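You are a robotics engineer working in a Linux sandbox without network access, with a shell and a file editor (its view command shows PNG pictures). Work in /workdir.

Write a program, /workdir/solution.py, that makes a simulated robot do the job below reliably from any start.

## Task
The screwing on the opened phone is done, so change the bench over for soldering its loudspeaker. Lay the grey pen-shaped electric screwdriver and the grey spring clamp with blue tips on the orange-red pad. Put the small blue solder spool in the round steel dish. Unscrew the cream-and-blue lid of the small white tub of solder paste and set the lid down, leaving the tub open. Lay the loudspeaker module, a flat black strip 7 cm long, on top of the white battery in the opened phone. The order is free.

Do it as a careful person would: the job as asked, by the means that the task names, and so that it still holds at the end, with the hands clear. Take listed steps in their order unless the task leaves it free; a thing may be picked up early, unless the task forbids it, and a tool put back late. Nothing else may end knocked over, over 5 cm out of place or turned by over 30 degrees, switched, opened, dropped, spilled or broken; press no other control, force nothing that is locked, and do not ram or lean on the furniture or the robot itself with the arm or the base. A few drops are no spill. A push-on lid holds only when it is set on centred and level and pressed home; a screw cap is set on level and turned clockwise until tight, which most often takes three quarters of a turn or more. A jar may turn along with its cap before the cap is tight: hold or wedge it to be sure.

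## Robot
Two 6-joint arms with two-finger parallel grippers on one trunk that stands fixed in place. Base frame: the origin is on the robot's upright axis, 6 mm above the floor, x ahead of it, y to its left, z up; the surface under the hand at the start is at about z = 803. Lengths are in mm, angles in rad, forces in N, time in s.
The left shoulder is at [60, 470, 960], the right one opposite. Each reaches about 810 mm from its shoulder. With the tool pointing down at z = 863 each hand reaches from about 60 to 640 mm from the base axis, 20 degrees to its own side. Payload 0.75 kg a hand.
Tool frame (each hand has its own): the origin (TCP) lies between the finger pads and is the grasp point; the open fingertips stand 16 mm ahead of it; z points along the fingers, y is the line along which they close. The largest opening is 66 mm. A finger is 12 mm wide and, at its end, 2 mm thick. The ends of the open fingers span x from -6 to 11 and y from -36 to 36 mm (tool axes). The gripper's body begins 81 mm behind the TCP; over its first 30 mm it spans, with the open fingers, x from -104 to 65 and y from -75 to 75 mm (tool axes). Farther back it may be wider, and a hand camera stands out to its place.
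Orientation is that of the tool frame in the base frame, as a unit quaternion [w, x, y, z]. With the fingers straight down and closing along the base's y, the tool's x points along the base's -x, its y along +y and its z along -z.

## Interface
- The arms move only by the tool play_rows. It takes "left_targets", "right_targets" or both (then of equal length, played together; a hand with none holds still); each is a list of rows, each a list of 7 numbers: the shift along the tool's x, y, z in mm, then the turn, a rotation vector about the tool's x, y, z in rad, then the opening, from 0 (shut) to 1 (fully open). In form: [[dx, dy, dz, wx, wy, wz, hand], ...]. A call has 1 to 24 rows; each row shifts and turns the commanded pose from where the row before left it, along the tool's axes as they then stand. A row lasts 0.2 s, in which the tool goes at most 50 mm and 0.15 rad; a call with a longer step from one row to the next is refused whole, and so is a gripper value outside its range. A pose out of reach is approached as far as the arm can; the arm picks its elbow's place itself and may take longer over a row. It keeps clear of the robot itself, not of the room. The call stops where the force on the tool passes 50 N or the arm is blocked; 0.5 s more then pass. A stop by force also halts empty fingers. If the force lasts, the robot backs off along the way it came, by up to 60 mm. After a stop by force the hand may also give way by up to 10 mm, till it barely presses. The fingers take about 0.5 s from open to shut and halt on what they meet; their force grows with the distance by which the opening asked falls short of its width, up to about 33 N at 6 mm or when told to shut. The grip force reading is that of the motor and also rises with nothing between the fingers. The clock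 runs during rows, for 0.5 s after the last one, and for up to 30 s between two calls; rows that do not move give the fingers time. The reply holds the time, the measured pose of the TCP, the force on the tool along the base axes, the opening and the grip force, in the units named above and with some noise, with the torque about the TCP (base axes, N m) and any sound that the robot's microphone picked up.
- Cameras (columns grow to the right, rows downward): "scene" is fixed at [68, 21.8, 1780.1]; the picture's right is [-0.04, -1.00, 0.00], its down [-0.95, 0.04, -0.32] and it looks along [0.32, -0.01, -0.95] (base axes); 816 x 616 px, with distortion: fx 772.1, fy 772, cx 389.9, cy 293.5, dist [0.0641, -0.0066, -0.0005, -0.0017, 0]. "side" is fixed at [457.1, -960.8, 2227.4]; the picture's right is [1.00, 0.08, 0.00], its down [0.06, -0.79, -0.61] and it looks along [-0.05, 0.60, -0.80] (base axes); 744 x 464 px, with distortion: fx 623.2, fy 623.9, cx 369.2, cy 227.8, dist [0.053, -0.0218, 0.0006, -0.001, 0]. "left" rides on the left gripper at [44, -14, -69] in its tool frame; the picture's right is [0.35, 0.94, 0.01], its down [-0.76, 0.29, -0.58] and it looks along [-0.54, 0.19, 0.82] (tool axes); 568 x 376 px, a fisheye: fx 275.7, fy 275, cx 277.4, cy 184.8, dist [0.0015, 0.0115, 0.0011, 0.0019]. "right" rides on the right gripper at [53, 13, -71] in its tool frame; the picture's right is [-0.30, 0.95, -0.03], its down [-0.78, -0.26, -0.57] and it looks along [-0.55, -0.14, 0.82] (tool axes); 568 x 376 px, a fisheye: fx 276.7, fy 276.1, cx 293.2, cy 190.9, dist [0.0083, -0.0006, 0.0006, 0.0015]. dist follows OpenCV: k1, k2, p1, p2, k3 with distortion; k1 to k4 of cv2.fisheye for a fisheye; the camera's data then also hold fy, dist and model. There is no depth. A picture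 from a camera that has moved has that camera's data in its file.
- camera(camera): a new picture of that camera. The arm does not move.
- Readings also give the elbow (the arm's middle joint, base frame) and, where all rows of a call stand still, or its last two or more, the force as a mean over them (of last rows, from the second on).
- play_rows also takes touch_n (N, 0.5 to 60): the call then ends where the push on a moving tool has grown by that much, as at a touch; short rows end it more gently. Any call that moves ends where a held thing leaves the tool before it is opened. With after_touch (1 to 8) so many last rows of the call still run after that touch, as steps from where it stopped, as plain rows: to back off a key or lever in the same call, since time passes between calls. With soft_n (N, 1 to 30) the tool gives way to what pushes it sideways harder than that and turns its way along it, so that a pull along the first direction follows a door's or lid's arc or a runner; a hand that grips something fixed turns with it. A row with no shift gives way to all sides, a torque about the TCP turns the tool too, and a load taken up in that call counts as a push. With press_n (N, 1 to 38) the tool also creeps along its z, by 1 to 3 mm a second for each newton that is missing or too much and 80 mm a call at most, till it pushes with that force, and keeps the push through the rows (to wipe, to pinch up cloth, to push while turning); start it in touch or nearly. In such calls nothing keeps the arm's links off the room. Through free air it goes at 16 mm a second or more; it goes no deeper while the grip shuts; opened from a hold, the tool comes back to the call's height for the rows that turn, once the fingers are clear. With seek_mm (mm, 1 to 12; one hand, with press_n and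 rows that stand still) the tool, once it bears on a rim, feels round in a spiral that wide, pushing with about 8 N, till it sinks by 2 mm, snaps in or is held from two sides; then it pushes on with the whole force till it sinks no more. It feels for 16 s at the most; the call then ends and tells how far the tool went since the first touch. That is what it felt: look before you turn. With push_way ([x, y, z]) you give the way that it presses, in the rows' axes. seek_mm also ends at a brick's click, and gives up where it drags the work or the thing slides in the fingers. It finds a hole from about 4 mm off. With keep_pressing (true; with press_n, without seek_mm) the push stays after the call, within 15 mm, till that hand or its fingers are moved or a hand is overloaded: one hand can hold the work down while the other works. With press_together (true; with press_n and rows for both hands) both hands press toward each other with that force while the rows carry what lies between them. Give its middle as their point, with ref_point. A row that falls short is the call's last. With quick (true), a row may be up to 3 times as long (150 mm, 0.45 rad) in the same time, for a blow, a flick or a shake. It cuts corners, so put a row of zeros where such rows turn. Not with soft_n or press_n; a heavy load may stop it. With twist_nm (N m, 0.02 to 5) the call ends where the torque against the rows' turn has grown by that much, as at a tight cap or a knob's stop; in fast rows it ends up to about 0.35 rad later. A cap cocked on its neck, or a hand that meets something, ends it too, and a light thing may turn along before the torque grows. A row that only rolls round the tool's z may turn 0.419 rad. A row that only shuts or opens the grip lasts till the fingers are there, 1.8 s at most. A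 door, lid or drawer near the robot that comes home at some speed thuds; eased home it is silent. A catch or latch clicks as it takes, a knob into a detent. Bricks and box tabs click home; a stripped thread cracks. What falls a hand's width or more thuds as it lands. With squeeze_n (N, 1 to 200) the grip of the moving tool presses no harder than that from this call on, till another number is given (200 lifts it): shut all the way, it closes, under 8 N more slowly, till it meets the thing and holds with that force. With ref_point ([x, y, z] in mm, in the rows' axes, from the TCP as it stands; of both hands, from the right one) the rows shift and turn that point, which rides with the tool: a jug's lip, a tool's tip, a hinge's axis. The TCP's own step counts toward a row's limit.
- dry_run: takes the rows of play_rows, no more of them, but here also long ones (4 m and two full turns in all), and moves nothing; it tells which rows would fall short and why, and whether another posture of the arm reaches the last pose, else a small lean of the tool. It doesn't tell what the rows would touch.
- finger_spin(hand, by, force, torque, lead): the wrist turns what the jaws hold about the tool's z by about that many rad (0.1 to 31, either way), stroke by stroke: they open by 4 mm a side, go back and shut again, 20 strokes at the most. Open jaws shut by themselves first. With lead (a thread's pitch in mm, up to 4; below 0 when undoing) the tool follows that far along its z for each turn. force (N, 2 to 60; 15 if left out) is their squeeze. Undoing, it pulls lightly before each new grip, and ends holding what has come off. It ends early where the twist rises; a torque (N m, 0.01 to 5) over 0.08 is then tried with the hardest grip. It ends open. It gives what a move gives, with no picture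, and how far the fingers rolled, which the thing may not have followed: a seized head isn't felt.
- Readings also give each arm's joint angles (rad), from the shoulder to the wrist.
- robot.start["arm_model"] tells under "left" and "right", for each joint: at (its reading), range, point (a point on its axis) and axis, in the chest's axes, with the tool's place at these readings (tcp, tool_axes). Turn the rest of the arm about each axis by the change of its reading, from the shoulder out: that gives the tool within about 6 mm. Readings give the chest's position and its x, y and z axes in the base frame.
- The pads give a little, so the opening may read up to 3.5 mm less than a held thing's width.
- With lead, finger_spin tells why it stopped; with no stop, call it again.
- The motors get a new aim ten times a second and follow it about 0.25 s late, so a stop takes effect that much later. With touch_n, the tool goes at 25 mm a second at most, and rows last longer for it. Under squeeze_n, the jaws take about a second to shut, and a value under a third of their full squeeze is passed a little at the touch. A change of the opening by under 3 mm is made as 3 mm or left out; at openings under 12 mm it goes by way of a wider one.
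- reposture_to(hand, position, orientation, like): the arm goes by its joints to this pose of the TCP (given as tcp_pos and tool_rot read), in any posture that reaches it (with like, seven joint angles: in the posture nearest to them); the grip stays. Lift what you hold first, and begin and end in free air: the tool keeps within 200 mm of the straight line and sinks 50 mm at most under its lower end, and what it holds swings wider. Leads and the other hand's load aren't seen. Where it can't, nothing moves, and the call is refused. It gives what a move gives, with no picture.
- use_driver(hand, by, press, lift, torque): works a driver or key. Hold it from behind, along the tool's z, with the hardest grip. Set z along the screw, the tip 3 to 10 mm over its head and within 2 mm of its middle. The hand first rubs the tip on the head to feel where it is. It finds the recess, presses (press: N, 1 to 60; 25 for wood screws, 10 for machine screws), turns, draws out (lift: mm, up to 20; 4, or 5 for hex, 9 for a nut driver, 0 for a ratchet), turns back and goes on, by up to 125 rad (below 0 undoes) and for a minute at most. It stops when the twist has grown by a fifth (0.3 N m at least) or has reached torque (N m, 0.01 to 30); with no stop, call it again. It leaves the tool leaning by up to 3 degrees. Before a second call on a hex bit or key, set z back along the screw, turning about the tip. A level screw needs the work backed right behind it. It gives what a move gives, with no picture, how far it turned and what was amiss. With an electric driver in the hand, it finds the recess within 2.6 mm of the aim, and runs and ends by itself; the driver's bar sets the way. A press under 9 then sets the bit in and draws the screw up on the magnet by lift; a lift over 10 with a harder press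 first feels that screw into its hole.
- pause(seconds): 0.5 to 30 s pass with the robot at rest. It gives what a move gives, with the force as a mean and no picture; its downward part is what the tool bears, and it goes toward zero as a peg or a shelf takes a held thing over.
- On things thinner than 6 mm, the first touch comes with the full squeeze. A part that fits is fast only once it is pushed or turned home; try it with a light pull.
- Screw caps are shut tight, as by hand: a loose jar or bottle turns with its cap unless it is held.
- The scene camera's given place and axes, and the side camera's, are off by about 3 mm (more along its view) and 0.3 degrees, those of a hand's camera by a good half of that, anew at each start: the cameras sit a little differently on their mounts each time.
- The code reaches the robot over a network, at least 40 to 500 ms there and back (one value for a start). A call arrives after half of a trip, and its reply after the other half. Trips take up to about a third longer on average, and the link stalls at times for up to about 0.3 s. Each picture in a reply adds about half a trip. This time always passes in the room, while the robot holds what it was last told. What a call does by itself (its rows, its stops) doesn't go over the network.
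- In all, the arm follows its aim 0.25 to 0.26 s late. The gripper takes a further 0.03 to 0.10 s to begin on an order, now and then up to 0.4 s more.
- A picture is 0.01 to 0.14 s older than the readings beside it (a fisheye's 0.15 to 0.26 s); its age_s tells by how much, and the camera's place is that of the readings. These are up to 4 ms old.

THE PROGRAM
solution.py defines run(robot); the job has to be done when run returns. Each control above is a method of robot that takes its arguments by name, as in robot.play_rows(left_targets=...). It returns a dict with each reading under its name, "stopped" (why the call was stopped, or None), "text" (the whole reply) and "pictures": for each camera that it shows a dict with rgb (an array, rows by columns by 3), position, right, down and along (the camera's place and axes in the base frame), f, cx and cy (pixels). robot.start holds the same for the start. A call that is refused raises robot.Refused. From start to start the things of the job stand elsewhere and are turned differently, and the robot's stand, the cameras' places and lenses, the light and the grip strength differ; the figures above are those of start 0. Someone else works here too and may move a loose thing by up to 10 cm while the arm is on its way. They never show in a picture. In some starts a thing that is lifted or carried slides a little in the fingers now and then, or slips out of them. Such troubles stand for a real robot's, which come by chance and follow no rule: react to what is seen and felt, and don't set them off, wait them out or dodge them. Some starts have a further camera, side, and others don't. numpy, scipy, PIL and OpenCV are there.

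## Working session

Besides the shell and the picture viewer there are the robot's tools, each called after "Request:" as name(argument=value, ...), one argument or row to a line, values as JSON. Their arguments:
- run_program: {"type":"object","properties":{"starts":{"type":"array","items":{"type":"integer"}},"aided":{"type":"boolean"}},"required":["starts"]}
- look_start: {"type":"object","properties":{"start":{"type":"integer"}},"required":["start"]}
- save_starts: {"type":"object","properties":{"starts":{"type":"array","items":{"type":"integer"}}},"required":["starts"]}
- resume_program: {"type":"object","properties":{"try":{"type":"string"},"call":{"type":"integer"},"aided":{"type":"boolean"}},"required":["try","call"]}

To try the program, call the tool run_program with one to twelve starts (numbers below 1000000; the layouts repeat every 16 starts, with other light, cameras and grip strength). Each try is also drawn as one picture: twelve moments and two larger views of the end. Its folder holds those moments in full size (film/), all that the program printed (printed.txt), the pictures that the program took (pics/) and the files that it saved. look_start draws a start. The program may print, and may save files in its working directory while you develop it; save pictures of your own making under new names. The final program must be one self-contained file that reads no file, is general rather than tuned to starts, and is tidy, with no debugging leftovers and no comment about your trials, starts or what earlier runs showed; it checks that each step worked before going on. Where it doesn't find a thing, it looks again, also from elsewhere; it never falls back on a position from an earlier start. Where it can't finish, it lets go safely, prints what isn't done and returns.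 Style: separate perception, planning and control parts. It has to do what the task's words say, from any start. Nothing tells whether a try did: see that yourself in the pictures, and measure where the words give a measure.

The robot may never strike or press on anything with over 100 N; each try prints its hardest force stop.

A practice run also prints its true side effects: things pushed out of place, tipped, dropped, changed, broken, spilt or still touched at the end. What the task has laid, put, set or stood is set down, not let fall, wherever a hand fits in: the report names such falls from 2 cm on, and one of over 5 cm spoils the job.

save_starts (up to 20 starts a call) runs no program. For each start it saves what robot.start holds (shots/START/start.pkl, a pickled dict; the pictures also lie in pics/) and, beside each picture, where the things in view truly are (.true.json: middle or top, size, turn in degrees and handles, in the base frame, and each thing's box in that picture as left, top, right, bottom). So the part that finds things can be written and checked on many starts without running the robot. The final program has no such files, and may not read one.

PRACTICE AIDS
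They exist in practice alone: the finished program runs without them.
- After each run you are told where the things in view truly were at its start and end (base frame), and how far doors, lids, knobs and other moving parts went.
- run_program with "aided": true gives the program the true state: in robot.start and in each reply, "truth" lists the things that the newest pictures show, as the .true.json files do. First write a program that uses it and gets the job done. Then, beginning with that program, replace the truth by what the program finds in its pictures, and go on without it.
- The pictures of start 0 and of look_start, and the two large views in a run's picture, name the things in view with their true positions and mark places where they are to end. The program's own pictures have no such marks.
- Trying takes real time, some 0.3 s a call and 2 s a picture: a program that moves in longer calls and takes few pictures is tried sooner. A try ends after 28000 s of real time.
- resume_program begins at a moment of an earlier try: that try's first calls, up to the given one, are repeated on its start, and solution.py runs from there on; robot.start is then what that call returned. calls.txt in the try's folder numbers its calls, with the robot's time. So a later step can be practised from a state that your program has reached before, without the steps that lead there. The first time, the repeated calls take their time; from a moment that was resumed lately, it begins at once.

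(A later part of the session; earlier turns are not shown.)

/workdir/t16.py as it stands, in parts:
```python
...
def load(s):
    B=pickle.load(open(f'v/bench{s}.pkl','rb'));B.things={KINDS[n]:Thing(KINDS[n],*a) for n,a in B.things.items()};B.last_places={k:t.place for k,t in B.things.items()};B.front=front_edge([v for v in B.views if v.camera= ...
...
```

```bash
cd /workdir; awk '/STEP open/{f=1} f' runs/034_start73/trace.txt | cut -c1-170 | head -120
```

```text
94 STEP open the tub and set its lid down
96   go r [-1.6  0.3 -4.4]
96  move r 1 [ 298.4 -479.7  995.6] miss [-1.6  0.3 -4.4] 0.6 F [ 2.7  1.1 -9.5] w 65.8
97  locate microscope ['s'] (array([392.8,  78.5, 728.5]), 7, 0.886, 0.81) 0.6s
97  locate pad ['s'] (array([541.7,  -0.1, 728.4]), 7, 0.901, 0.52) 0.6s
97  add scene h 728.4 [0. 0. 0. 0. 0. 0.] 1.3s
98   go l [1.6 1.6 0.6]
98  move l 1 [362.5 183.  777. ] miss [1.6 1.6 0.6] 0.4 F [-11.3  11.5   2.7] w 65.8
100  add left h 728.2 [ 0.4  0.  -0.2  0.4 -0.1  2.4] 2.6s
100  locate tub ['l'] (array([361. , 182.1, 728.4]), 271, 0.888, 0.92) 0.7s
100 approach tub left cost 1 [-0.  -0.  13.8] yaw -100 pitch 0 goal [361.  182.1 728.4]
102   go l [ 1.1 -0.  -0.5]
102  move l 1 [362.1 182.1 759.6] miss [ 1.1 -0.  -0.5] 0.4 F [ 4.6 -4.   5.4] w 44.2
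103   go l [ 0.2  0.6 -2.1]
103  move l 1 [361.2 182.7 740. ] miss [ 0.2  0.6 -2.1] 0.2 F [-1.3  2.2  4.3] w 44.2
104  grip (np.float64(34.11595152545907), 200, 'tub') 32.5 32.6 [360.5 183.1 739.2]
105   go l [-1.1 -0.4 -0.7]
105  move l 1 [359.4 182.7 756.5] miss [-1.1 -0.4 -0.7] 0.3 F [ -2.7   3.  -10.6] w 32.5
105 take 
106   go l [ 0.5 -0.1  0.6]
106  move l 1 [338.  155.6 773.7] miss [ 0.5 -0.1  0.6] 0.2 F [ 8.8 -8.8 -9.2] w 32.5
106 HO [338.8 148.4 762. ] [  96.5   31.9 -150.    30. ]
109   go r [ 0.9  0.8 -1.7]
109  move r 1 [345.9  94.3 794.6] miss [ 0.9  0.8 -1.7] 0.1 F [-10.2 -13.8   6.3] w 47.9
110   go r [ 0.3 -1.  -1.9]
111   go r [ 0.3 -0.9 -2.2]
112   go r [-0.1 -0.6 -1.7]
112  move r 1 [341.6 122.5 776.1] miss [-0.1 -0.6 -1.7] 0.4 F [ 5.   3.5 -9.8] w 47.9
114 offset [ 0.  -0.5  4. ]
115   go r [ 0.3  1.3 -1.2]
115  move r 2 [338.7 156.1 761.5] miss [ 0.3  1.3 -1.2] 0.4 F [-10.7 -18.1   8.9] w 47.9
117   go l [-0.3  1.  -0.6]
117  move l 1 [337.7 158.1 771.8] miss [-0.3  1.  -0.6] 0.5 F [ 2.4 -3.5  4.9] w 32.2
118  grip (np.float64(31.095268317475714), 200, 'tub') 29.7 32.8 [338.7 156.6 761. ]
118 holder [ 4.2 -0.6 -0.2]
120   go l [ 0.2  0.1 -0.8]
120  move l 2 [336.7 167.6 785.8] miss [ 0.2  0.1 -0.8] 0.3 F [11.9 -8.2 -7.6] w 46.2
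121   go l [-1.   0.8 -2. ]
122   go l [0.7 0.5 0.4]
122  move l 1 [338.1 160.9 775.6] miss [0.7 0.5 0.4] 0.7 F [-2.8  2.2 -9.4] w 46.2
123  grip (np.float64(34.11595152545907), 200, 'lid') 32.5 33.3 [338.9 158.9 777. ]
124 TROUBLE stopped in row 6 (left hand): the held thing left the tool; the commanded pose is now the measured one
125   go l [ 1.5 -2.5  5.6]
127   go l [ 1.2 -1.4  2.2]
128   go l [ 2.  -1.   1.8]
129   go l [-0.6  0.3  0.4]
129  move l 1 [333.2 168.4 783.9] miss [-0.6  0.3  0.4] 0.1 F [ 1.1 -0.7  3.4] w 45.6
130   go l [-1.7  0.7 -0.9]
131   go l [-1.1  0.5 -0.8]
131  move l 1 [333.6 161.1 770.9] miss [-1.1  0.5 -0.8] 0.4 F [-9.3  9.4  5.4] w 45.6
132  grip (np.float64(34.11595152545907), 200, 'tub') 32.2 32.8 [333.7 161.2 770.4]
134   go r [ 0.3  3.2 12. ]
135   go r [ 1.   1.9 11.6]
136   go r [-0.  -0.8  1. ]
136 TROUBLE something holds the right hand back
137   go l [-0.4  0.4  0.9]
137  move l 1 [360.1 183.5 758.1] miss [-0.4  0.4  0.9] 0.4 F [-10.7  12.4   2.6] w 32.2
138   go l [ 1.9 -2.2  7.5]
140   go l [ 0.1 -1.4  1.4]
140  move l 1 [361.6 180.3 777.6] miss [ 0.1 -1.4  1.4] 0.6 F [ 1.2 -0.9 -9.1] w 44.2
141 set_down 
143   go l [-0.3 -0.7 -3.6]
143  move l 1 [299.7 479.3 996.4] miss [-0.3 -0.7 -3.6] 0.8 F [  0.6  -1.2 -11.5] w 66.1
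144 TROUBLE stopped in row 3 (right hand): the force on the tool passed its limit at 55 N (the readings are from after the stop); the commanded pose is now the measured o
145 TROUBLE stopped in row 3 (right hand): the force on the tool passed its limit at 50 N (the readings are from after the stop); the commanded pose is now the measured o
145 STEP lay the loudspeaker on the battery
147   go r [-3.3  1.6 -2.7]
147  move r 1 [ 296.7 -478.4  997.3] miss [-3.3  1.6 -2.7] 1.3 F [ 2.8  0.9 -9.6] w 65.5
149   go l [ 2.9  4.1 -1.2]
149  move l 1 [350.1  89.  774.9] miss [ 2.9  4.1 -1.2] 0.8 F [-10.1  16.9   2.7] w 66.1
151  add left h 728.3 [ 0.1 -0.3 -0.1 -0.  -0.7 -0.3] 2.5s
151  locate loudspeaker ['l'] (array([384. ,  73.9, 728.9]), 7, 0.928, 0.75) 0.6s
151 approach loudspeaker left cost 106 [-13.    4.   -3.8] yaw -1 pitch 4 goal [367.4 -13.4 737.6]
153   go l [-1.5 -1.   1.3]
154   go l [ 0.8 -0.6  1.5]
154  move l 2 [370.3  75.6 743.3] miss [ 0.8 -0.6  1.5] 0.5 F [-10.9  17.    3.6] w 25.2
155   go l [ 0.7 -0.2  2.2]
157  grip (np.float64(15.77985583760449), 12, 'loudspeaker') 13.7 9.9 [371.7  76.5 727.4]
158   go l [ 1.6 -0.1  1.9]
158  move l 1 [372.2  76.3 746. ] miss [ 1.6 -0.1  1.9] 0.2 F [ 11.4 -15.   -8.9] w 13.4
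158 take 
159   go l [ 2.2  0.5 -0.8]
159  move l 2 [361.1 -22.2 750.2] miss [ 2.2  0.5 -0.8] 0.4 F [-14.6  28.1   3.3] w 13.4
161  add left h 728.3 [0.2 0.1 0.  0.5 0.5 0.3] 1.9s
161  locate phone ['l'] None 0.8s
161  locate phone ['l'] None 1.0s
162   go l [ 0.2 -0.8  2.5]
164   go l [ 1.  -0.4  0.1]
164  move l 1 [358.8 -26.4 776.3] miss [ 1.  -0.4  0.1] 0.2 F [-2.6  6.2 -8.2] w 24.4
165 set_down 
167  add left h 728.0 [ 0.   0.6  0.3 -1.8 -0.2  4.1] 2.6s
167  locate loudspeaker ['l'] (array([365.3, -11.8, 737.1]), 63, 0.905, 0.57) 0.5s
167 transfer loudspeaker 
170   go l [-1.5 -1.2 -2.8]
170  move l 3 [298.5 478.8 997.2] miss [-1.5 -1.2 -2.8] 0.5 F [ 2.3 -0.5 -9.4] w 66.1
171  locate microscope ['s'] (array([392.8,  78.7, 728.1]), 7, 0.886, 0.8) 0.6s
171  locate pad ['s'] (array([541.3,   0.4, 728.1]), 7, 0.901, 0.52) 0.5s
171  add scene h 728.0 [0. 0. 0. 0. 0. 0.] 1.2s
171  locate phone ['s'] (array([365.4, -10.9, 728.2]), 281, 0.905, 0.64) 0.5s
171  locate dish ['s'] (array([344.1, 293. , 728. ]), -6, 0.982, 0.67) 0.2s
171  locate spool ['s'] (array([347.6, 294.6, 729.8]), 30, 0.927, 0.88) 0.2s
171  locate tub ['s'] (array([362.2, 176.7, 728. ]), 273, 0.893, 0.8) 0.7s
171  locate loudspeaker ['s'] (array([363.3, -11.6, 737.3]), 62, 0.897, 0.62) 0.6s
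171 STEP open the tub and set its lid down
172  locate microscope ['s'] (array([392.8,  78.7, 728.2]), 7, 0.885, 0.81) 0.7s
172  locate pad ['s'] (array([541.4,   0.3, 727.9]), 7, 0.9, 0.52) 0.6s
172  add scene h 728.0 [0. 0. 0. 0. 0. 0.] 1.3s
172  locate open tub ['s'] None 0.2s
173  locate microscope ['s'] (array([392.9,  78.7, 728. ]), 7, 0.886, 0.8) 0.7s
173  locate pad ['s'] (array([541.3,   0.3, 728.1]), 7, 0.901, 0.52) 0.6s
173  add scene h 728.0 [0. 0. 0. 0. 0. 0.] 1.3s
174   go l [0.5 1.6 0.2]
174  move l 1 [363.4 181.3 776.2] miss [0.5 1.6 0.2] 0.2 F [-10.9  12.1   2.2] w 66.1
176  add left h 727.9 [ 0.4 -0.1 -0.4 -0.1  0.5  1.8] 3.1s
176  locate tub ['l'] (array([362.2, 176.6, 728.2]), 274, 0.888, 0.91) 0.7s
176 approach tub left cost 2 [-0.  -0.  13.8] yaw -100 pitch 0 goal [361.  182.1 728.4]
178   go l [-0.8  0.  -0.2]
178  move l 1 [361.4 176.6 759.7] miss [-0.8  0.  -0.2] 0.5 F [-8.8  9.   5.2] w 44.0
179   go l [ 0.5 -1.4  1.4]
179  move l 1 [362.6 175.2 743.4] miss [ 0.5 -1.4  1.4] 0.3 F [-6.   7.8  5.4] w 44.0
```

```bash
cd /workdir && cat src/g_control.py src/e_space.py; cat lg.py
```

```text
# =============================================================================
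# Control: one soft arm and its gripper
# =============================================================================

ROWS_PER_CALL = 24
SETTLING_ROWS = 3
PAD_GIVE = 2.0  # by so much a held thing reads narrower than it is
CLOSING_STEP = 3.2  # for each row, as the fingers near a thing
FIRST_LEAD = np.array([0, -14, -4, 0, 4, 0]) / 1000  # of the command over the joints, before an arm has moved


def lead_for(hand, joints, sense):
    """By how much the command has to be ahead of joints that move in a sense, for the arm's weight and friction."""
    reach, elbow = overhangs(hand, joints)
    upper, fore = (reach + 0.4 * elbow) / 500, (reach - elbow) / 300
    weight = [0, 6.8 - 22.2 * upper, 0.5 - 2.2 * fore, 0, -1.4, 0]
    return (weight + sense * [1.6, 11 + 8.8 * upper, 3.1 + 4.6 * fore, 0, 3.3, 1.9]) / 1000


class Link:
    """The robot, and its latest readings."""

    def __init__(self, robot):
        self.robot, self.readings, self.arms = robot, robot.start, []

    def play(self, **arguments):
        """Play rows. Raises Trouble if they are cut short, which leaves both arms commanded to where they are."""
        try:
            self.readings = self.robot.play_rows(**arguments)
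        except self.robot.Refused as refusal:
            raise Trouble(f"a move was refused: {refusal}") from refusal
        if self.readings["stopped"] or "out of reach" in self.readings["text"]:
            for arm in self.arms:
                arm.note_stop()
            raise Trouble(self.readings["stopped"] or "a pose was out of reach")

    def pause(self, seconds):
        self.readings = self.robot.pause(seconds=seconds)

    def picture(self, camera):
        return self.robot.camera(camera=camera)["pictures"][camera]


class Arm:
    """Moves a hand to true poses, making up for its joints' offsets, droop and friction."""

    def __init__(self, link, hand, calibration):
        self.link, self.hand, self.calibration = link, hand, calibration
        self.aim = self.read_joints()  # where the command should have brought the joints
        self.command = tool_pose(hand, self.aim + FIRST_LEAD)
        self.doubt = 0.0  # the share of a miss that is put down to not knowing the command
        self.sense = np.zeros(6)  # in which each joint last moved
        self.trim = np.zeros(3)  # a shift of the aim that makes up for the latest misses
        self.order = min(self.width / FULL_OPENING, 1)
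        self.load = None  # what it holds, as balls
        lens = link.readings["pictures"][hand]["position"]
        self.camera = apply(np.linalg.inv(self.pose), lens) - 9 * UP
        link.arms.append(self)

    def read(self, name):
        return np.asarray(self.link.readings[f"{self.hand}_{name}"], float)

    def read_joints(self):
        pose = tool_pose(self.hand, np.delete(self.read("joint angles"), 2))
        pose[:3, 3] = self.read("tcp_pos")
        return joints_for(self.hand, pose)

    @property
    def joints(self):
        return self.calibration.true_joints(self.hand, self.read_joints())

    @property
    def pose(self):
        return tool_pose(self.hand, self.joints)

    @property
    def width(self):
        return float(self.read("gripper_width"))

    @property
    def body(self):
        return Body(self.hand, self.camera, self.width, self.load)

    @property
    def balls(self):
        return self.body.balls(self.joints)

    def view_of(self, picture):
        return View.of(self.hand, picture, self.read_joints(), self.width)

    def note_stop(self):
        self.aim, self.sense, self.doubt = self.read_joints(), np.zeros(6), 0.9
        self.command = tool_pose(self.hand, self.aim)

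    def learn_command(self):
        """Correct the command that is assumed since a stop, by where the arm has come to rest in free air."""
        joints = joints_for(self.hand, self.command) + self.doubt * (self.read_joints() - self.aim)
        self.command, self.doubt = tool_pose(self.hand, joints), self.doubt / (1 + self.doubt)

    def play(self, rows, **options):
        """Play rows and let the arm settle."""
        rows = [[*map(float, row)] for row in [*rows, *[[0] * 6 + [self.order]] * SETTLING_ROWS]]
        for end in range(len(rows), 0, -ROWS_PER_CALL)[::-1]:
            self.link.play(**{f"{self.hand}_targets": rows[max(end - ROWS_PER_CALL, 0):end]}, **options)

    def follow(self, way):
        """Run through true joint angles, leading each joint by as much as it will trail."""
        poses = [self.command]
        for aim in self.calibration.read_joints(self.hand, way):
            moving = np.abs(aim - self.aim) > 0.0015
            self.sense = np.where(moving, np.sign(aim - self.aim), self.sense)
            self.aim = np.where(moving, aim, self.aim)
            poses.append(tool_pose(self.hand, self.aim + lead_for(self.hand, self.aim, self.sense)))
        self.command = poses[-1]
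        self.play([[*step, self.order] for step in step_between(np.array(poses[:-1]), np.array(poses[1:]))])

    def go(self, route, stride):
        """Go along straight lines through poses, pressing softly on what is in the way."""
        poses = [tool_pose(self.hand, self.calibration.true_joints(self.hand, self.aim)), *shift(self.trim) @ route]
        self.follow(np.vstack([straight_way(self.hand, a, b, stride, 0.085)[1:] for a, b in zip(poses, poses[1:])]))

    def move(self, route, stride, within, may_touch=False):
        """Go through poses, and close in on the last."""
        self.trim *= 0.6
        miss = np.zeros(3)
        for count in range(5):
            self.go(route[-1:] if count else route, stride)
            former_miss, miss = miss, tips_of(route[-1]) - tips_of(self.pose)
            if former_miss @ miss > (within + 8)**2 and norm(miss) > within + 7:
                self.trim = np.zeros(3)
                self.go([self.pose], stride)
                raise Trouble(f"something holds the {self.hand} hand back")
            self.trim = np.clip(self.trim + 0.7 * (1 - self.doubt) * miss, -5, 5)
            if not may_touch:
                self.learn_command()
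            if norm(miss) < within + 0.25 * count:
                break

    def ease(self):
        """Stay in place, and press down only lightly on what the hand stands on."""
        self.aim, self.sense = self.read_joints(), np.array([0, 0.5, 0.5, 0, 0, 0])
        self.follow(self.joints[None])

    def open_to(self, width, **options):
        self.order = min(width / FULL_OPENING, 1)
        self.play([], **options)

    def holds(self, width):
        """Whether the fingers are shut on something about so wide."""
        return self.order == 0 and 0.35 * width < self.width < width + 7

    def grip(self, width, force, name):
        """Shut on a thing, slowly at first, so that a finger that rests on something beside it can slide down."""
        orders = np.arange(width, self.width, CLOSING_STEP)[::-1] / FULL_OPENING
        self.order = 0
        for rows in ([[0] * 6 + [order] for order in orders], []):
            with suppress(Trouble):  # a thing that is only just touched may count as lost, which halts the fingers
                self.play(rows, squeeze_n=force)
                break
        if not self.holds(width):
            raise Trouble(f"the {self.hand} hand missed the {name}")

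    def let_go(self, spare):
        self.load = None
        self.open_to(self.width + PAD_GIVE + spare)
# =============================================================================
# Planning: room for the arms, and paths through it
# =============================================================================

MARGIN = 12.0  # kept from obstacles wherever there is room


def ball_grid(xs, ys, zs, radius):
    return [(x, y, z, radius) for x, y, z in itertools.product(xs, ys, zs)]


# The arm as balls (x, y, z, radius), in the frames that arm_frames gives.
FOREARM_BALLS = np.array(ball_grid((-20, -55, -90), (-20, 20), (0,), 34)
                         + ball_grid((-130, -170, -210, -250, -300), (0,), (0,), 36))
WRIST_BALLS = np.array(ball_grid((0, 25, 50), (0,), (0,), 28) + ball_grid((45,), (0,), (20,), 25))
GRIPPER_BALLS = np.array(ball_grid((-2, 24), np.linspace(-50, 50, 7), (-84,), 16)
                         + ball_grid((-20, 0), (0,), (-114,), 22)
                         + ball_grid((-42, -54, -66), (0,), (-128,), 11)
                         + ball_grid((-75,), (-11, 11), (-121,), 17)
                         + ball_grid((-97,), (-11, 11), (-111,), 17))
# One finger, with y counted outward from its pad.
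FINGER_BALLS = np.array(ball_grid((-1, 6), (1,), (13,), 3) + ball_grid((-2, 7), (3,), (0,), 6)
                        + ball_grid((-4, 9), (7,), (-22,), 10) + ball_grid((-8, 12), (14,), (-52,), 17)
                        + ball_grid((10,), (28,), (-76,), 14))
HAND_CAMERA_RADIUS = 17.0


@dataclass
class Block:
    """An obstacle: a box or an upright cylinder about a pose, grown by a radius."""
    pose: np.ndarray
    half: np.ndarray
    radius: float = 0.0
    is_round: bool = False

    @classmethod
    def between(cls, frame, low, high, radius=0.0, is_round=False):
        low, high = np.array(low, float), np.array(high, float)
        return cls(frame @ shift((low + high) / 2), (high - low) / 2, radius, is_round)

    def distance(self, points):
        local = np.abs((points - place_of(self.pose)) @ self.pose[:3, :3])
        if self.is_round:
            local[..., X], local[..., Y] = norm(local[..., :2]), 0
        beyond = local - self.half
        return norm(np.maximum(beyond, 0)) + np.minimum(beyond.max(-1), 0) - self.radius


TRUNK = Block.between(np.eye(4), (-190, -600, 783), (190, 600, 833))


@dataclass
class Body:
    """The shape of one arm, with its fingers at some opening and whatever they hold."""
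    hand: str
    camera: np.ndarray
    opening: float = FULL_OPENING
    load: np.ndarray = None

    def tool_balls(self):
        finger = FINGER_BALLS + [0, self.opening / 2, 0, 0]
        parts = [GRIPPER_BALLS, [[*self.camera, HAND_CAMERA_RADIUS]], finger, finger * [1, -1, 1, 1]]
        return np.vstack(parts + ([] if self.load is None else [self.load]))

    def balls(self, joints):
        """The balls' centres in the base frame, and their radii."""
        groups = (FOREARM_BALLS, WRIST_BALLS, self.tool_balls())
        centres = [group[:, :3] @ np.swapaxes(frame[..., :3, :3], -1, -2) + frame[..., None, :3, 3]
                   for group, frame in zip(groups, arm_frames(self.hand, joints))]
        return np.concatenate(centres, -2), np.vstack(groups)[:, 3]


@dataclass
class Space:
    """What one arm has to keep clear of: blocks, and the other arm's balls."""
    body: Body
    blocks: list
    other: tuple = None
    bounds: Block = None  # within which the TCP stays

    def gaps(self, joints):
        """The distance to each obstacle; far below zero outside the joints' ranges."""
        centres, radii = self.body.balls(joints)
        gaps = [(block.distance(centres) - radii).min(-1) for block in self.blocks]
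        if self.other is not None:
            others, other_radii = self.other
            squares = (centres**2).sum(-1)[..., None] + (others**2).sum(-1) - 2 * centres @ others.T
            gaps.append((np.sqrt(np.abs(squares)) - other_radii - radii[:, None]).min((-1, -2)))
        if self.bounds:
            gaps.append(-self.bounds.distance(place_of(tool_pose(self.body.hand, joints))))
        return np.where(within_range(joints)[..., None], np.stack(gaps, -1), -1000.0)

    def gaps_at(self, poses):
        return self.gaps(joints_for(self.body.hand, poses))

    def clearance_at(self, poses):
        return self.gaps_at(poses).min(-1)

    def is_free(self, start, end, margin):
        """Whether the straight way keeps the margin from each obstacle, or at least what its ends keep."""
        joints = straight_way(self.body.hand, start, end, 6.0, 0.06)
        if np.abs(np.diff(joints, axis=0)).max() > 0.3:
            return False
        gaps = self.gaps(joints)
        return bool(np.all(gaps >= np.minimum(gaps[[0, -1]].min(0), margin) - 1))


def straight_way(hand, start, end, stride, turn):
    """Joint angles along a straight line of the TCP. The tool turns the way its joints allow."""
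    ends = joints_for(hand, np.array([start, end]))
    rough = tool_pose(hand, np.linspace(*ends, 13))
    fastest_turn = 12 * norm(step_between(rough[:-1], rough[1:])[:, 3:]).max()
    count = 2 + int(max(norm(place_of(end) - place_of(start)) / stride, fastest_turn / turn))
    poses = tool_pose(hand, np.linspace(*ends, count))
    poses[:, :3, 3] = np.linspace(place_of(start), place_of(end), count)
    return joints_for(hand, poses)


def scattered_poses(space, start, goal, margin, spread):
    """Free poses round the way between two."""
    hand, random = space.body.hand, np.random.default_rng(0)
    ends = joints_for(hand, np.array([start, goal]))
    shares = np.clip(random.uniform(-0.3, 1.3, (900, 3)), 0, 1)
    poses = tool_pose(hand, ends[0] + shares[:, :1] * (ends[1] - ends[0])
                      + spread * random.normal(0, [0, 0, 0, 0.08, 0.08, 0.25], (900, 6)))
    poses[:, :3, 3] = (place_of(start) + shares[:, [1, 1, 2]] * (place_of(goal) - place_of(start))
                       + spread * random.normal([-20, 15 * SIDE[hand], 8], [35, 45, 14], (900, 3)))
    return poses[np.all(space.gaps_at(poses) >= np.minimum(space.gaps(ends).max(0), margin + 2), -1)][:90]


def find_route(space, start, goal):
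    """Poses, the goal last, with free straight ways between them: a lazily checked road map."""
    for margin, spread in ((MARGIN, 0.4), (MARGIN, 1.0), (0.6 * MARGIN, 0.4), (MARGIN, 2.0), (0.6 * MARGIN, 1.5)):
        if space.is_free(start, goal, margin):
            return [goal]
        nodes = np.concatenate([[start, goal], scattered_poses(space, start, goal, margin, spread)])
        joints, places = joints_for(space.body.hand, nodes), place_of(nodes) * [1, 1, 2]
        costs = norm(places[:, None] - places) + 40 * norm(joints[:, None] - joints) + 25
        checked = set()
        while len(checked) < 300:
            before = dijkstra(costs, indices=0, return_predecessors=True)[1]
            if before[1] < 0:
                break
            route = [1]
            while route[0] != 0:
                route.insert(0, before[route[0]])
            for a, b in zip(route, route[1:]):
                if (a, b) not in checked:
                    checked.add((a, b))
                    if not space.is_free(nodes[a], nodes[b], margin):
                        costs[a, b] = costs[b, a] = np.inf
                        break
            else:
                return list(nodes[route[1:]])
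    raise NoWay(f"no free way for the {space.body.hand} arm")
import pickle,sys,numpy as np,cam,cv2
def log(r): return pickle.load(open(f'/workdir/runs/{r}/log.pkl','rb'))
def moves(L):
    last={}
    for i,(n,k,r) in enumerate(L):
        T=r.get('truth') or [];T=T['things'] if isinstance(T,dict) else T
        names=[t['name'] for t in T]
        for t in T:
            if names.count(t['name'])>1 or t['name'] in('phone screw','sim tray'): continue
            p=np.r_[t.get('centre',t.get('top')),t.get('yaw',0)]
            if t['name'] in last and np.abs(p-last[t['name']]).max()>1.5: print(i,n,t['name'],last[t['name']],'->',p)
            if t['name'] not in last or np.abs(p-last[t['name']]).max()>1.5: last[t['name']]=p
def pics(L,idx,n=2,name='p.jpg'):
    ims=[]
    for i in idx:
        im=np.ascontiguousarray(list(L[i][2]['pictures'].values())[0]['rgb']);im=cv2.resize(im,(568,376));cv2.putText(im,str(i),(5,20),0,.7,(255,255,0),2);ims.append(im)
    cam.save(name,cam.grid(ims,n))
if __name__=='__main__':
    L=log(sys.argv[1])
    if len(sys.argv)>2: pics(L,[int(a) for a in sys.argv[2:]],3 if len(sys.argv)>6 else 2)
    else: moves(L)
```

```bash
cd /workdir && awk '$1>=179' runs/034_start73/trace.txt | grep -v " go \|locate micro\|locate pad\| add " | cut -c1-150 | head -90; echo; awk '/STEP open/{f=1} f' runs/034_start75/trace.txt | grep -v " go \|locate micro\|locate pad\| add \| move " | cut -c1-150; cat rp.py; cat slips.py
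```

```text
179  move l 1 [362.6 175.2 743.4] miss [ 0.5 -1.4  1.4] 0.3 F [-6.   7.8  5.4] w 44.0
180  grip (np.float64(34.10451476954896), 200, 'tub') 32.2 33.2 [363.1 174.7 743.2]
181  move l 1 [363.7 174.3 760.9] miss [ 0.5 -0.4 -0.3] 0.1 F [-2.8  1.9 -9.9] w 32.2
181 take 
182  move l 1 [337.7 156.2 773.4] miss [ 0.4 -0.1  0.7] 0.3 F [12.  -7.7 -9.4] w 32.2
182 HO [338.5 149.  761.7] [  96.5   31.8 -150.    30. ]
185  move r 1 [350.5  91.1 793.9] miss [ 5.8 -3.  -2.1] 0.9 F [-10.4 -14.8   7.4] w 48.7
187  move r 1 [341.2 123.3 776. ] miss [-0.1 -0.3 -1.6] 0.4 F [3.3 2.  4.2] w 48.7
189 offset [ 0.   2.  -0.5]
190  move r 2 [336.5 153.9 759.1] miss [1.  0.9 0.5] 0.5 F [-10.6 -17.8   8.1] w 48.7
192  move l 1 [337.1 157.7 773.4] miss [-1.1  0.3 -0.6] 0.2 F [-2.6 -0.2 -8.6] w 32.2
193  grip (np.float64(31.08484419099515), 200, 'tub') 29.7 33.4 [336.4 154.3 758.7]
193 holder [ 4.7  1.4 -0.1]
197  move l 2 [337.6 165.3 784.9] miss [0.8 0.4 0.7] 0.6 F [ 8.4 -8.5 -6.8] w 46.2
199  move l 1 [337.2 159.2 772.9] miss [-0.3  1.4  0.3] 0.6 F [-2.3  1.3 -8.6] w 46.2
200  grip (np.float64(34.10451476954896), 200, 'lid') 32.5 32.8 [337.7 157.6 774.4]
202 TROUBLE stopped in row 13 (left hand): the held thing left the tool; the commanded pose is now the measured one
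207  move l 1 [339.2 163.5 783.3] miss [-0.1 -0.7 -0.3] 0.2 F [ 1.8 -3.2  3.1] w 45.9
209  move l 1 [341.3 156.9 770.7] miss [ 1.3 -0.1 -1.1] 0.6 F [-5.1  6.   5.9] w 45.9
210  grip (np.float64(34.10451476954896), 200, 'tub') 32.5 32.9 [340.8 156.2 770.7]
215  move r 1 [340.5 123.7 772.6] miss [-1.1 -0.6 -3.8] 0.6 F [-2.2 -0.2 -8.4] w 48.7
216  move r 1 [345.   93.5 793.1] miss [ 0.3 -0.6 -2.9] 0.3 F [ 11.3  15.7 -11.9] w 48.7
218  move r 1 [ 298.1 -480.4  997.8] miss [-1.9 -0.4 -2.2] 1.0 F [ 2.1  1.6 -8.2] w 48.7
219  move l 1 [362.3 176.5 761.6] miss [-0.8  1.8  0.3] 0.3 F [-11.5  12.9   2.2] w 32.5
222  move l 1 [363.2 174.9 777.1] miss [0.2 0.  1.1] 0.2 F [-3.2  2.3 -8.6] w 44.5
223 set_down 
225  move l 1 [299.4 478.4 998.5] miss [-0.6 -1.6 -1.5] 0.4 F [  0.9  -1.4 -10.6] w 65.5
226  locate open tub ['s'] None 0.2s
228  move l 1 [363.  177.1 775.3] miss [ 1.2  0.2 -0.6] 0.2 F [-10.9  12.7   4.1] w 65.5
230  locate tub ['l'] (array([361.6, 174.6, 728. ]), 400, 0.895, 0.9) 0.5s
230 approach tub left cost 4 [ 0.   0.  13.9] yaw 130 pitch 0 goal [361.  182.1 728.4]
232  move l 1 [360.7 175.1 760.2] miss [-0.9  0.5  0.3] 0.4 F [-9.7 10.7  4.8] w 44.5
233  move l 1 [361.  174.8 742.5] miss [-0.7  0.2  0.6] 0.5 F [-9.7 10.8  5.1] w 44.5
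234  grip (np.float64(34.37055329887642), 200, 'tub') 32.5 33.3 [362.1 173.9 742.6]
235  move l 1 [362.5 174.1 760.9] miss [0.3 0.2 0.2] 0.3 F [ -2.9   3.8 -10. ] w 32.5
235 take 
236  move l 1 [338.6 156.  772.9] miss [ 1.4 -0.5  0.1] 0.3 F [ 11.9  -7.7 -11.1] w 32.5
236 HO [339.4 148.7 761.1] [  96.3   31.9 -150.    30. ]
239  move r 1 [348.   91.4 796.7] miss [ 2.5 -2.5  1.2] 0.2 F [-10.2 -14.3   5.1] w 48.7
240  move r 1 [344.1 123.3 777. ] miss [ 1.8 -0.1  0.1] 0.3 F [ -9.4 -14.8   7.2] w 48.7
242 offset [0.  2.  0.5]
243  move r 2 [337.6 153.3 759.7] miss [0.8 0.3 0.9] 0.5 F [ -9.9 -17.    8.4] w 48.7
245  move l 1 [338.  156.5 773.9] miss [-1.2  0.2  0.1] 0.3 F [-0.3  1.2 -9. ] w 32.5
246  grip (np.float64(31.32732722553841), 200, 'tub') 29.7 33.0 [337.5 153.9 759.3]
246 holder [ 5.7  1.2 -0.6]
248  move l 2 [336.6 165.  786.1] miss [-0.6  1.  -0.2] 0.4 F [ 5.1 -2.7 -8.3] w 46.5
250  move l 1 [337.5 156.2 773.6] miss [-0.5 -0.8 -1.1] 0.6 F [-9.5  8.3  4.4] w 46.5
251  grip (np.float64(34.37055329887642), 200, 'lid') 32.5 33.0 [337.2 155.2 774.2]
253  rel [-1.6  1.1 17.2] 32.5 29.7
254  rel [-6.3 -1.8 26.8] 32.5 29.7
256  move l 1 [337.7 163.6 784.5] miss [-0.1 -0.2 -0.7] 0.4 F [ 2.7 -2.6  6. ] w 32.5
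260  move l 2 [317.9 221.1 761.1] miss [ 0.3  0.5 -0.4] 0.2 F [-10.1  11.2   1.9] w 32.5
263  move l 1 [317.4 219.1 777.3] miss [-0.4 -0.8  1.4] 0.4 F [ -2.2   3.  -10. ] w 44.5
264 set_down 
266  locate lid ['l'] (array([319.2, 222.7, 728.1]), 350, 0.866, 0.92) 0.5s
269  move l 2 [337.4 163.9 784.9] miss [-0.1  0.1 -0.3] 0.4 F [ 4.  -2.7  5.2] w 46.5
271  move l 1 [339.2 153.8 768.8] miss [ 0.4 -0.2 -0.3] 0.4 F [-10.3   8.5   4.4] w 46.5
272  grip (np.float64(34.37055329887642), 20, 'open tub') 30.5 17.8 [338.7 152.6 769.2]
274  move r 1 [339.3 124.7 773.3] miss [-1.   0.4 -2.4] 0.2 F [ 11.3  18.  -11.7] w 48.7
275  move r 1 [345.7  92.9 793.3] miss [ 0.1 -0.9 -2.2] 0.2 F [ 11.4  16.7 -11.5] w 48.7
277  move r 1 [ 298.1 -479.2  997.8] miss [-1.9  0.8 -2.2] 0.7 F [ 3.1  1.5 -8.9] w 48.7
279  move l 1 [359.8 182.3 755.5] miss [-0.4  0.2  0. ] 0.5 F [-10.8  11.8   2.5] w 30.5
282  move l 1 [359.9 180.7 777.3] miss [-0.5 -1.2  1.3] 0.1 F [ -2.9   4.6 -10.7] w 42.3
283 set_down 
285  locate open tub ['l'] (array([360.5, 181.2, 728.3]), -89, 0.898, 0.9) 0.2s
287  move l 1 [299.2 480.  998.2] miss [-0.8  0.  -1.8] 0.4 F [ 2.6 -1.  -7.2] w 66.1
288  locate phone ['s'] (array([365.2, -10.6, 728.2]), 281, 0.906, 0.64) 0.5s
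288  locate dish ['s'] (array([343.9, 293. , 728. ]), -6, 0.982, 0.67) 0.2s
288  locate spool ['s'] (array([347.4, 294.7, 729.9]), 30, 0.927, 0.88) 0.2s
288  locate loudspeaker ['s'] (array([363.1, -11.4, 737.3]), 62, 0.896, 0.63) 0.5s
288  locate lid ['s'] (array([317.5, 221.5, 728.2]), 350, 0.885, 0.84) 0.6s
288  locate open tub ['s'] (array([360.4, 181.5, 728.1]), -89, 0.903, 0.9) 0.2s

96 STEP open the tub and set its lid down
102  locate tub ['l'] (array([374.7, 151.9, 719.3]), 291, 0.884, 0.91) 0.6s
102 approach tub left cost 1 [-0.  -0.  13.7] yaw -130 pitch 0 goal [374.7 151.9 719.3]
106  grip (np.float64(33.95590503515166), 200, 'tub') 32.4 25.5 [375.9 151.7 731.7]
107 take 
108 TROUBLE stopped in row 10 (left hand): the held thing left the tool; the commanded pose is now the measured one
112  locate open tub ['s'] None 0.2s
117  locate tub ['l'] None 0.3s
117  locate tub ['l'] (array([372.8, 131.6, 719.1]), 296, 0.886, 0.9) 0.6s
120  locate tub ['l'] (array([372.6, 131.5, 719.5]), 296, 0.881, 0.91) 0.6s
120 approach tub left cost 1 [-0.  -0.  13.7] yaw -120 pitch 0 goal [374.7 151.9 719.3]
124  grip (np.float64(33.832615602025804), 200, 'tub') 32.4 25.0 [372.6 132.4 732.5]
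125 take 
126 HO [367.8  79.9 752.3] [ 100.7   38.1 -150.    30. ]
132 offset [ 0.   0.  -0.5]
136  grip (np.float64(30.83701942892977), 200, 'tub') 29.6 25.4 [368.   84.3 749.2]
136 holder [ 5.5 -0.4  0.1]
140  grip (np.float64(33.832615602025804), 200, 'lid') 32.8 25.3 [366.5  89.6 762.5]
142  rel [-1.6 -0.8 16.3] 32.8 29.6
143  rel [-1.6 -0.9 16.4] 32.8 29.6
148  grip (np.float64(33.832615602025804), 200, 'lid') 32.8 24.8 [364.2  91.6 761.3]
150  rel [-0.7 -1.  17.1] 32.4 29.6
151  rel [-2.6  0.7 27.3] 32.4 29.6
159 set_down 
161  locate lid ['l'] (array([447.8, 278.6, 719.8]), 57, 0.862, 0.91) 0.6s
167  grip (np.float64(33.832615602025804), 20, 'open tub') 30.4 19.0 [365.5  87.4 756.6]
177 set_down 
179  locate open tub ['l'] (array([374.5, 152.3, 719.3]), -69, 0.893, 0.95) 0.2s
179 STEP lay the loudspeaker on the battery
183  locate loudspeaker ['l'] (array([402.5,  43.4, 720.7]), 1, 0.902, 0.7) 0.6s
183 approach loudspeaker left cost 122 [-19.8   4.   -3.7] yaw 9 pitch 4 goal [377.7 -41.1 728.1]
188  grip (np.float64(15.335409251988015), 12, 'loudspeaker') 12.0 9.7 [382.3  46.  718. ]
189 take 
192  locate phone ['l'] None 0.8s
192  locate phone ['l'] None 0.5s
196 set_down 
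198  locate loudspeaker ['l'] (array([382.2, -37.7, 728.5]), 318, 0.92, 0.68) 0.5s
198 transfer loudspeaker 
202  locate phone ['s'] (array([378.1, -38.6, 719.3]), 275, 0.887, 0.51) 0.6s
202  locate dish ['s'] (array([371.2, 250.6, 719.2]), 0, 0.975, 0.72) 0.2s
202  locate spool ['s'] (array([371. , 248. , 721.1]), 30, 0.939, 0.67) 0.2s
202  locate loudspeaker ['s'] (array([380.8, -36.3, 728.2]), 319, 0.886, 0.69) 0.5s
202  locate lid ['s'] (array([446.2, 276.1, 719.4]), 56, 0.888, 0.86) 0.6s
202  locate open tub ['s'] (array([374.8, 152.3, 719.3]), -69, 0.895, 0.9) 0.2s
import pickle
def run(robot):
    L=pickle.load(open(f'/workdir/runs/{RUN}/log.pkl','rb'));last=None
    for i in range(A+1,B+1):
        n,k,_=L[i];r=getattr(robot,n)(**k)
        if i in PICS: robot.camera(camera=CAM)
        T=r.get('truth') or [];T=T['things'] if isinstance(T,dict) else T
        o=' '.join(str([round(x) for x in t['centre']]+[round(t.get('yaw',0))]).replace(' ','') for nm in NAMES for t in T if t['name']==nm)
        if o!=last: print(i,o)
        last=o
import glob,pickle,sys,numpy as np
for f in sorted(glob.glob(f'runs/{sys.argv[1]}*/log.pkl')):
    L=pickle.load(open(f,'rb'))
    for i,(n,k,r) in enumerate(L):
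        if n=='play_rows' and r.get('stopped') and 'left the tool' in r['stopped']:
            h='left' if 'left_targets' in k else 'right'
            print(f.split('/')[1],i,r['stopped'][11:24],len(k[h+'_targets']),[(round(L[j][2]['t'],1),L[j][2][h+'_gripper_width'],round(L[j][2][h+'_tcp_pos'][2])) for j in range(max(i-4,0),i+1) if 't' in L[j][2]])
```

View /workdir/runs/034_start73/film.png

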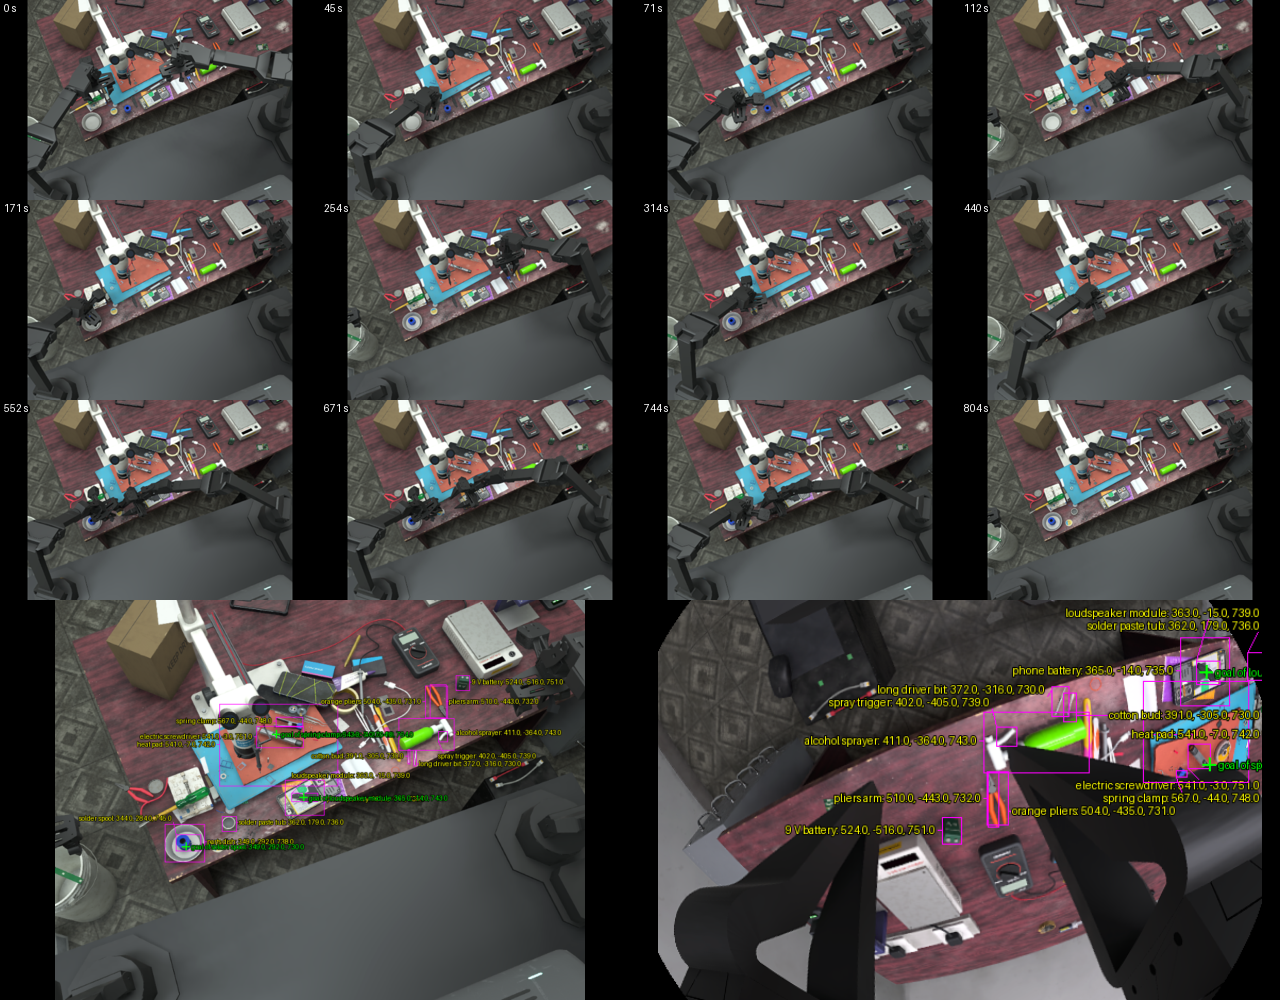

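```bash
cd /workdir && export OMP_NUM_THREADS=1 && python3 slips.py 034 && cat > t60.py <<'E'
import sys,pickle,numpy as np
np.set_printoptions(precision=1,suppress=True,linewidth=170)
L=pickle.load(open(f'runs/{sys.argv[1]}/log.pkl','rb'))
for i in range(int(sys.argv[2]),int(sys.argv[3])+1):
    n,k,r=L[i]
    if n=='camera': continue
    h='left' if 'left_targets' in k else 'right' if 'right_targets' in k else '-'
    rows=np.array(k.get(h+'_targets',[[0]*7]))
    for hh in sys.argv[4:]:
        print(i,h[0],len(rows),rows[:,:3].sum(0),'|',hh[0],np.array(r[hh+'_tcp_pos']),np.array(r[hh+'_force']),r[hh+'_gripper_width'],(np.delete(r[hh+'_joint angles'],2)*1000).astype(int),'STOP' if r['stopped'] else '')
E
python3 t60.py 034_start73 122 147 right; python3 - <<'E'
import pickle
L=pickle.load(open('/workdir/runs/034_start73/log.pkl','rb'))
print(L[124][2]['text']);print(L[144][2]['text'][:400])
E
```

```text
034_start73 124 row 6 (left h 11 [(358.8, 46.2, 799), (361.2, 46.2, 786), (362.8, 46.2, 789), (365.3, 32.5, 790), (367.6, 0.0, 796)]
034_start73 202 row 13 (left  24 [(562.8, 46.2, 782), (564.6, 46.2, 786), (567.2, 32.5, 788), (570.3, 32.5, 788), (574.0, 0.0, 786)]
034_start75 108 row 10 (left  17 [(295.2, 44.4, 768), (297.2, 44.4, 750), (299.2, 32.4, 749), (301.0, 32.4, 766), (303.8, 0.0, 776)]
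122 l 4 [-13.5  -1.8 -11.6] | r [341.8 142.9 779.1] [ -7.9 -14.3   6.8] 29.7 [  967  1068  1112  1473   620 -1836] 
123 l 7 [0. 0. 0.] | r [340.3 143.6 778.9] [ -9.1 -12.4   6.9] 29.7 [  970  1068  1112  1473   620 -1836] 
124 l 11 [ 1.6  6.9 -0.6] | r [339.1 143.4 776.2] [-6.7 -7.8  2.5] 29.7 [  972  1072  1112  1468   620 -1833] STOP
125 l 8 [ -7.4  -5.4 -23.4] | r [339.1 143.4 776.1] [-4.5 -5.2  1.7] 29.7 [  972  1072  1112  1468   620 -1833] 
126 l 3 [0. 0. 0.] | r [339.1 143.4 776.1] [-4.5 -5.4  0.5] 29.7 [  972  1072  1112  1468   620 -1833] 
127 l 10 [20.7 16.4 17.6] | r [339.1 143.4 776.1] [-4.3 -5.   0.8] 29.7 [  972  1072  1112  1468   620 -1833] 
128 l 4 [1.1 1.4 0.6] | r [339.1 143.4 776.1] [-4.1 -5.2  0.5] 29.7 [  972  1072  1112  1468   620 -1833] 
129 l 4 [1.5 1.1 0.3] | r [339.1 143.4 776.1] [-4.6 -4.5  0.6] 29.7 [  972  1072  1112  1468   620 -1833] 
130 l 7 [-2.4 -5.  14.2] | r [339.1 143.4 776.1] [-5.1 -5.1  1.1] 29.7 [  972  1072  1112  1468   620 -1833] 
131 l 4 [-1.  -0.8 -0.1] | r [339.1 143.4 776.1] [-4.2 -4.7  0.7] 29.7 [  972  1072  1112  1468   620 -1833] 
132 l 7 [0. 0. 0.] | r [339.2 143.2 776. ] [-4.9 -4.   0.4] 29.7 [  972  1072  1112  1466   620 -1831] 
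133 r 3 [0. 0. 0.] | r [339.4 143.6 776.6] [ 4.4  4.8 -1.8] 48.7 [  972  1072  1112  1471   620 -1843] 
134 r 10 [-29.9  -2.4 -47.6] | r [343.  117.5 807.8] [ 11.3  18.7 -12.5] 48.7 [  937   939  1279  1532   646 -1950] 
135 r 4 [8.5 0.4 2.1] | r [343.7 116.3 807.4] [ 6.7 11.4 -7.7] 48.7 [  934   939  1281  1532   646 -1943] 
136 r 5 [-9.  -1.2 -3.4] | r [343.7 115.5 808.4] [ 12.   15.7 -10.8] 48.7 [  934   934  1290  1538   646 -1943] 
137 l 14 [-30.4   9.8   5. ] | r [343.8 115.6 809.1] [ 12.4  16.1 -11. ] 48.7 [  934   932  1290  1538   646 -1943] 
138 l 8 [-0.2 -1.3 20.7] | r [343.8 115.7 809.2] [ 11.5  16.  -11.9] 48.7 [  934   932  1290  1538   646 -1943] 
139 l 3 [0. 0. 0.] | r [343.8 115.7 809.3] [ 12.5  14.9 -11.6] 48.7 [  934   932  1290  1538   646 -1943] 
140 l 7 [ -9.5  -3.5 -55.8] | r [343.8 115.7 809.4] [ 11.8  15.1 -10.5] 48.7 [  934   932  1290  1538   646 -1943] 
141 l 3 [0. 0. 0.] | r [343.8 115.7 809.4] [ 12.7  15.2 -11.3] 48.7 [  934   932  1290  1538   646 -1943] 
142 r 3 [0. 0. 0.] | r [343.6 115.4 808.9] [  6.7   9.  -10.4] 65.5 [  934   932  1290  1532   646 -1943] 
143 l 19 [  93.   306.  -216.4] | r [343.6 115.4 809. ] [  6.1   7.7 -10.4] 65.5 [  934   932  1290  1532   646 -1943] 
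144 r 15 [  83.8   32.4 -246.1] | r [315.1 104.9 814.3] [-12.3 -13.6   3.8] 65.5 [  953   871  1398  1564   675 -1984] STOP
145 r 16 [  65.9   29.3 -258.9] | r [305.1  94.8 817.9] [ -7.5 -12.6   4.6] 65.5 [  955   831  1466  1578   688 -2021] STOP
146 r 16 [  66.3   29.9 -253.9] | r [ 299.3 -150.3  906.3] [10.5  9.3 -7.8] 65.5 [  592   134  2187  1133   813 -1436] 
147 r 24 [ 134.9 -177.  -235.5] | r [ 290.9 -478.7 1016.5] [ 2.8  0.9 -9.6] 65.5 [ -66 -398 2115   35 1449  -30] 
t: 367.6
left_tcp_pos: [339.4, 162.9, 795.7]
left_tool_rot: [0.11, 0.229, 0.937, -0.241]
left_force: [0.9, -1.1, 0.7]
left_torque: [0.1, -0.14, 0.01]
left_gripper_width: 0.0
left_grip_force: 25.9
left_joint angles: [0.672, 0.379, 0.0, 2.175, 1.133, 0.377, -0.841]
left_elbow: [189.9, 367.0, 1217.1]
right_tcp_pos: [339.1, 143.4, 776.2]
right_tool_rot: [-0.312, 0.642, -0.588, -0.38]
right_force: [-6.7, -7.8, 2.5]
right_torque: [0.01, -0.11, -0.31]
right_gripper_width: 29.7
right_grip_force: 32.9
right_joint angles: [0.972, 1.072, 0.0, 1.112, 1.468, 0.62, -1.833]
right_elbow: [225.2, -229.0, 1051.0]
left joints allow a turn about the tool's z of: [2.094, -3.84]
chest position: [0.0, -0.1, 960.0]
chest axes: [[1.0, 0.0, 0.0], [0.0, 1.0, 0.0], [0.0, 0.0, 1.0]]
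stopped in row 6 (left hand): the held thing left the tool; the commanded pose is now the measured one
t: 410.5
left_tcp_pos: [308.8, 480.8, 1013.3]
left_tool_rot: [0.022, 0.028, 0.999, 0.016]
left_force: [-2.1, 0.1, -2.0]
left_torque: [0.12, -0.36, -0.01]
left_gripper_width: 66.1
left_grip_force: 0.1
left_joint angles: [-0.021, -0.38, 0.0, 2.112, -0.03, 1.367, -0.073]
left_elbow: [4.0, 468.9, 1260.9]
right_tcp_pos: [315.1, 104.9, 814.3]
right_tool_rot: [-0.304, 0.65, -0.574, -0.394]
right_force: [
```

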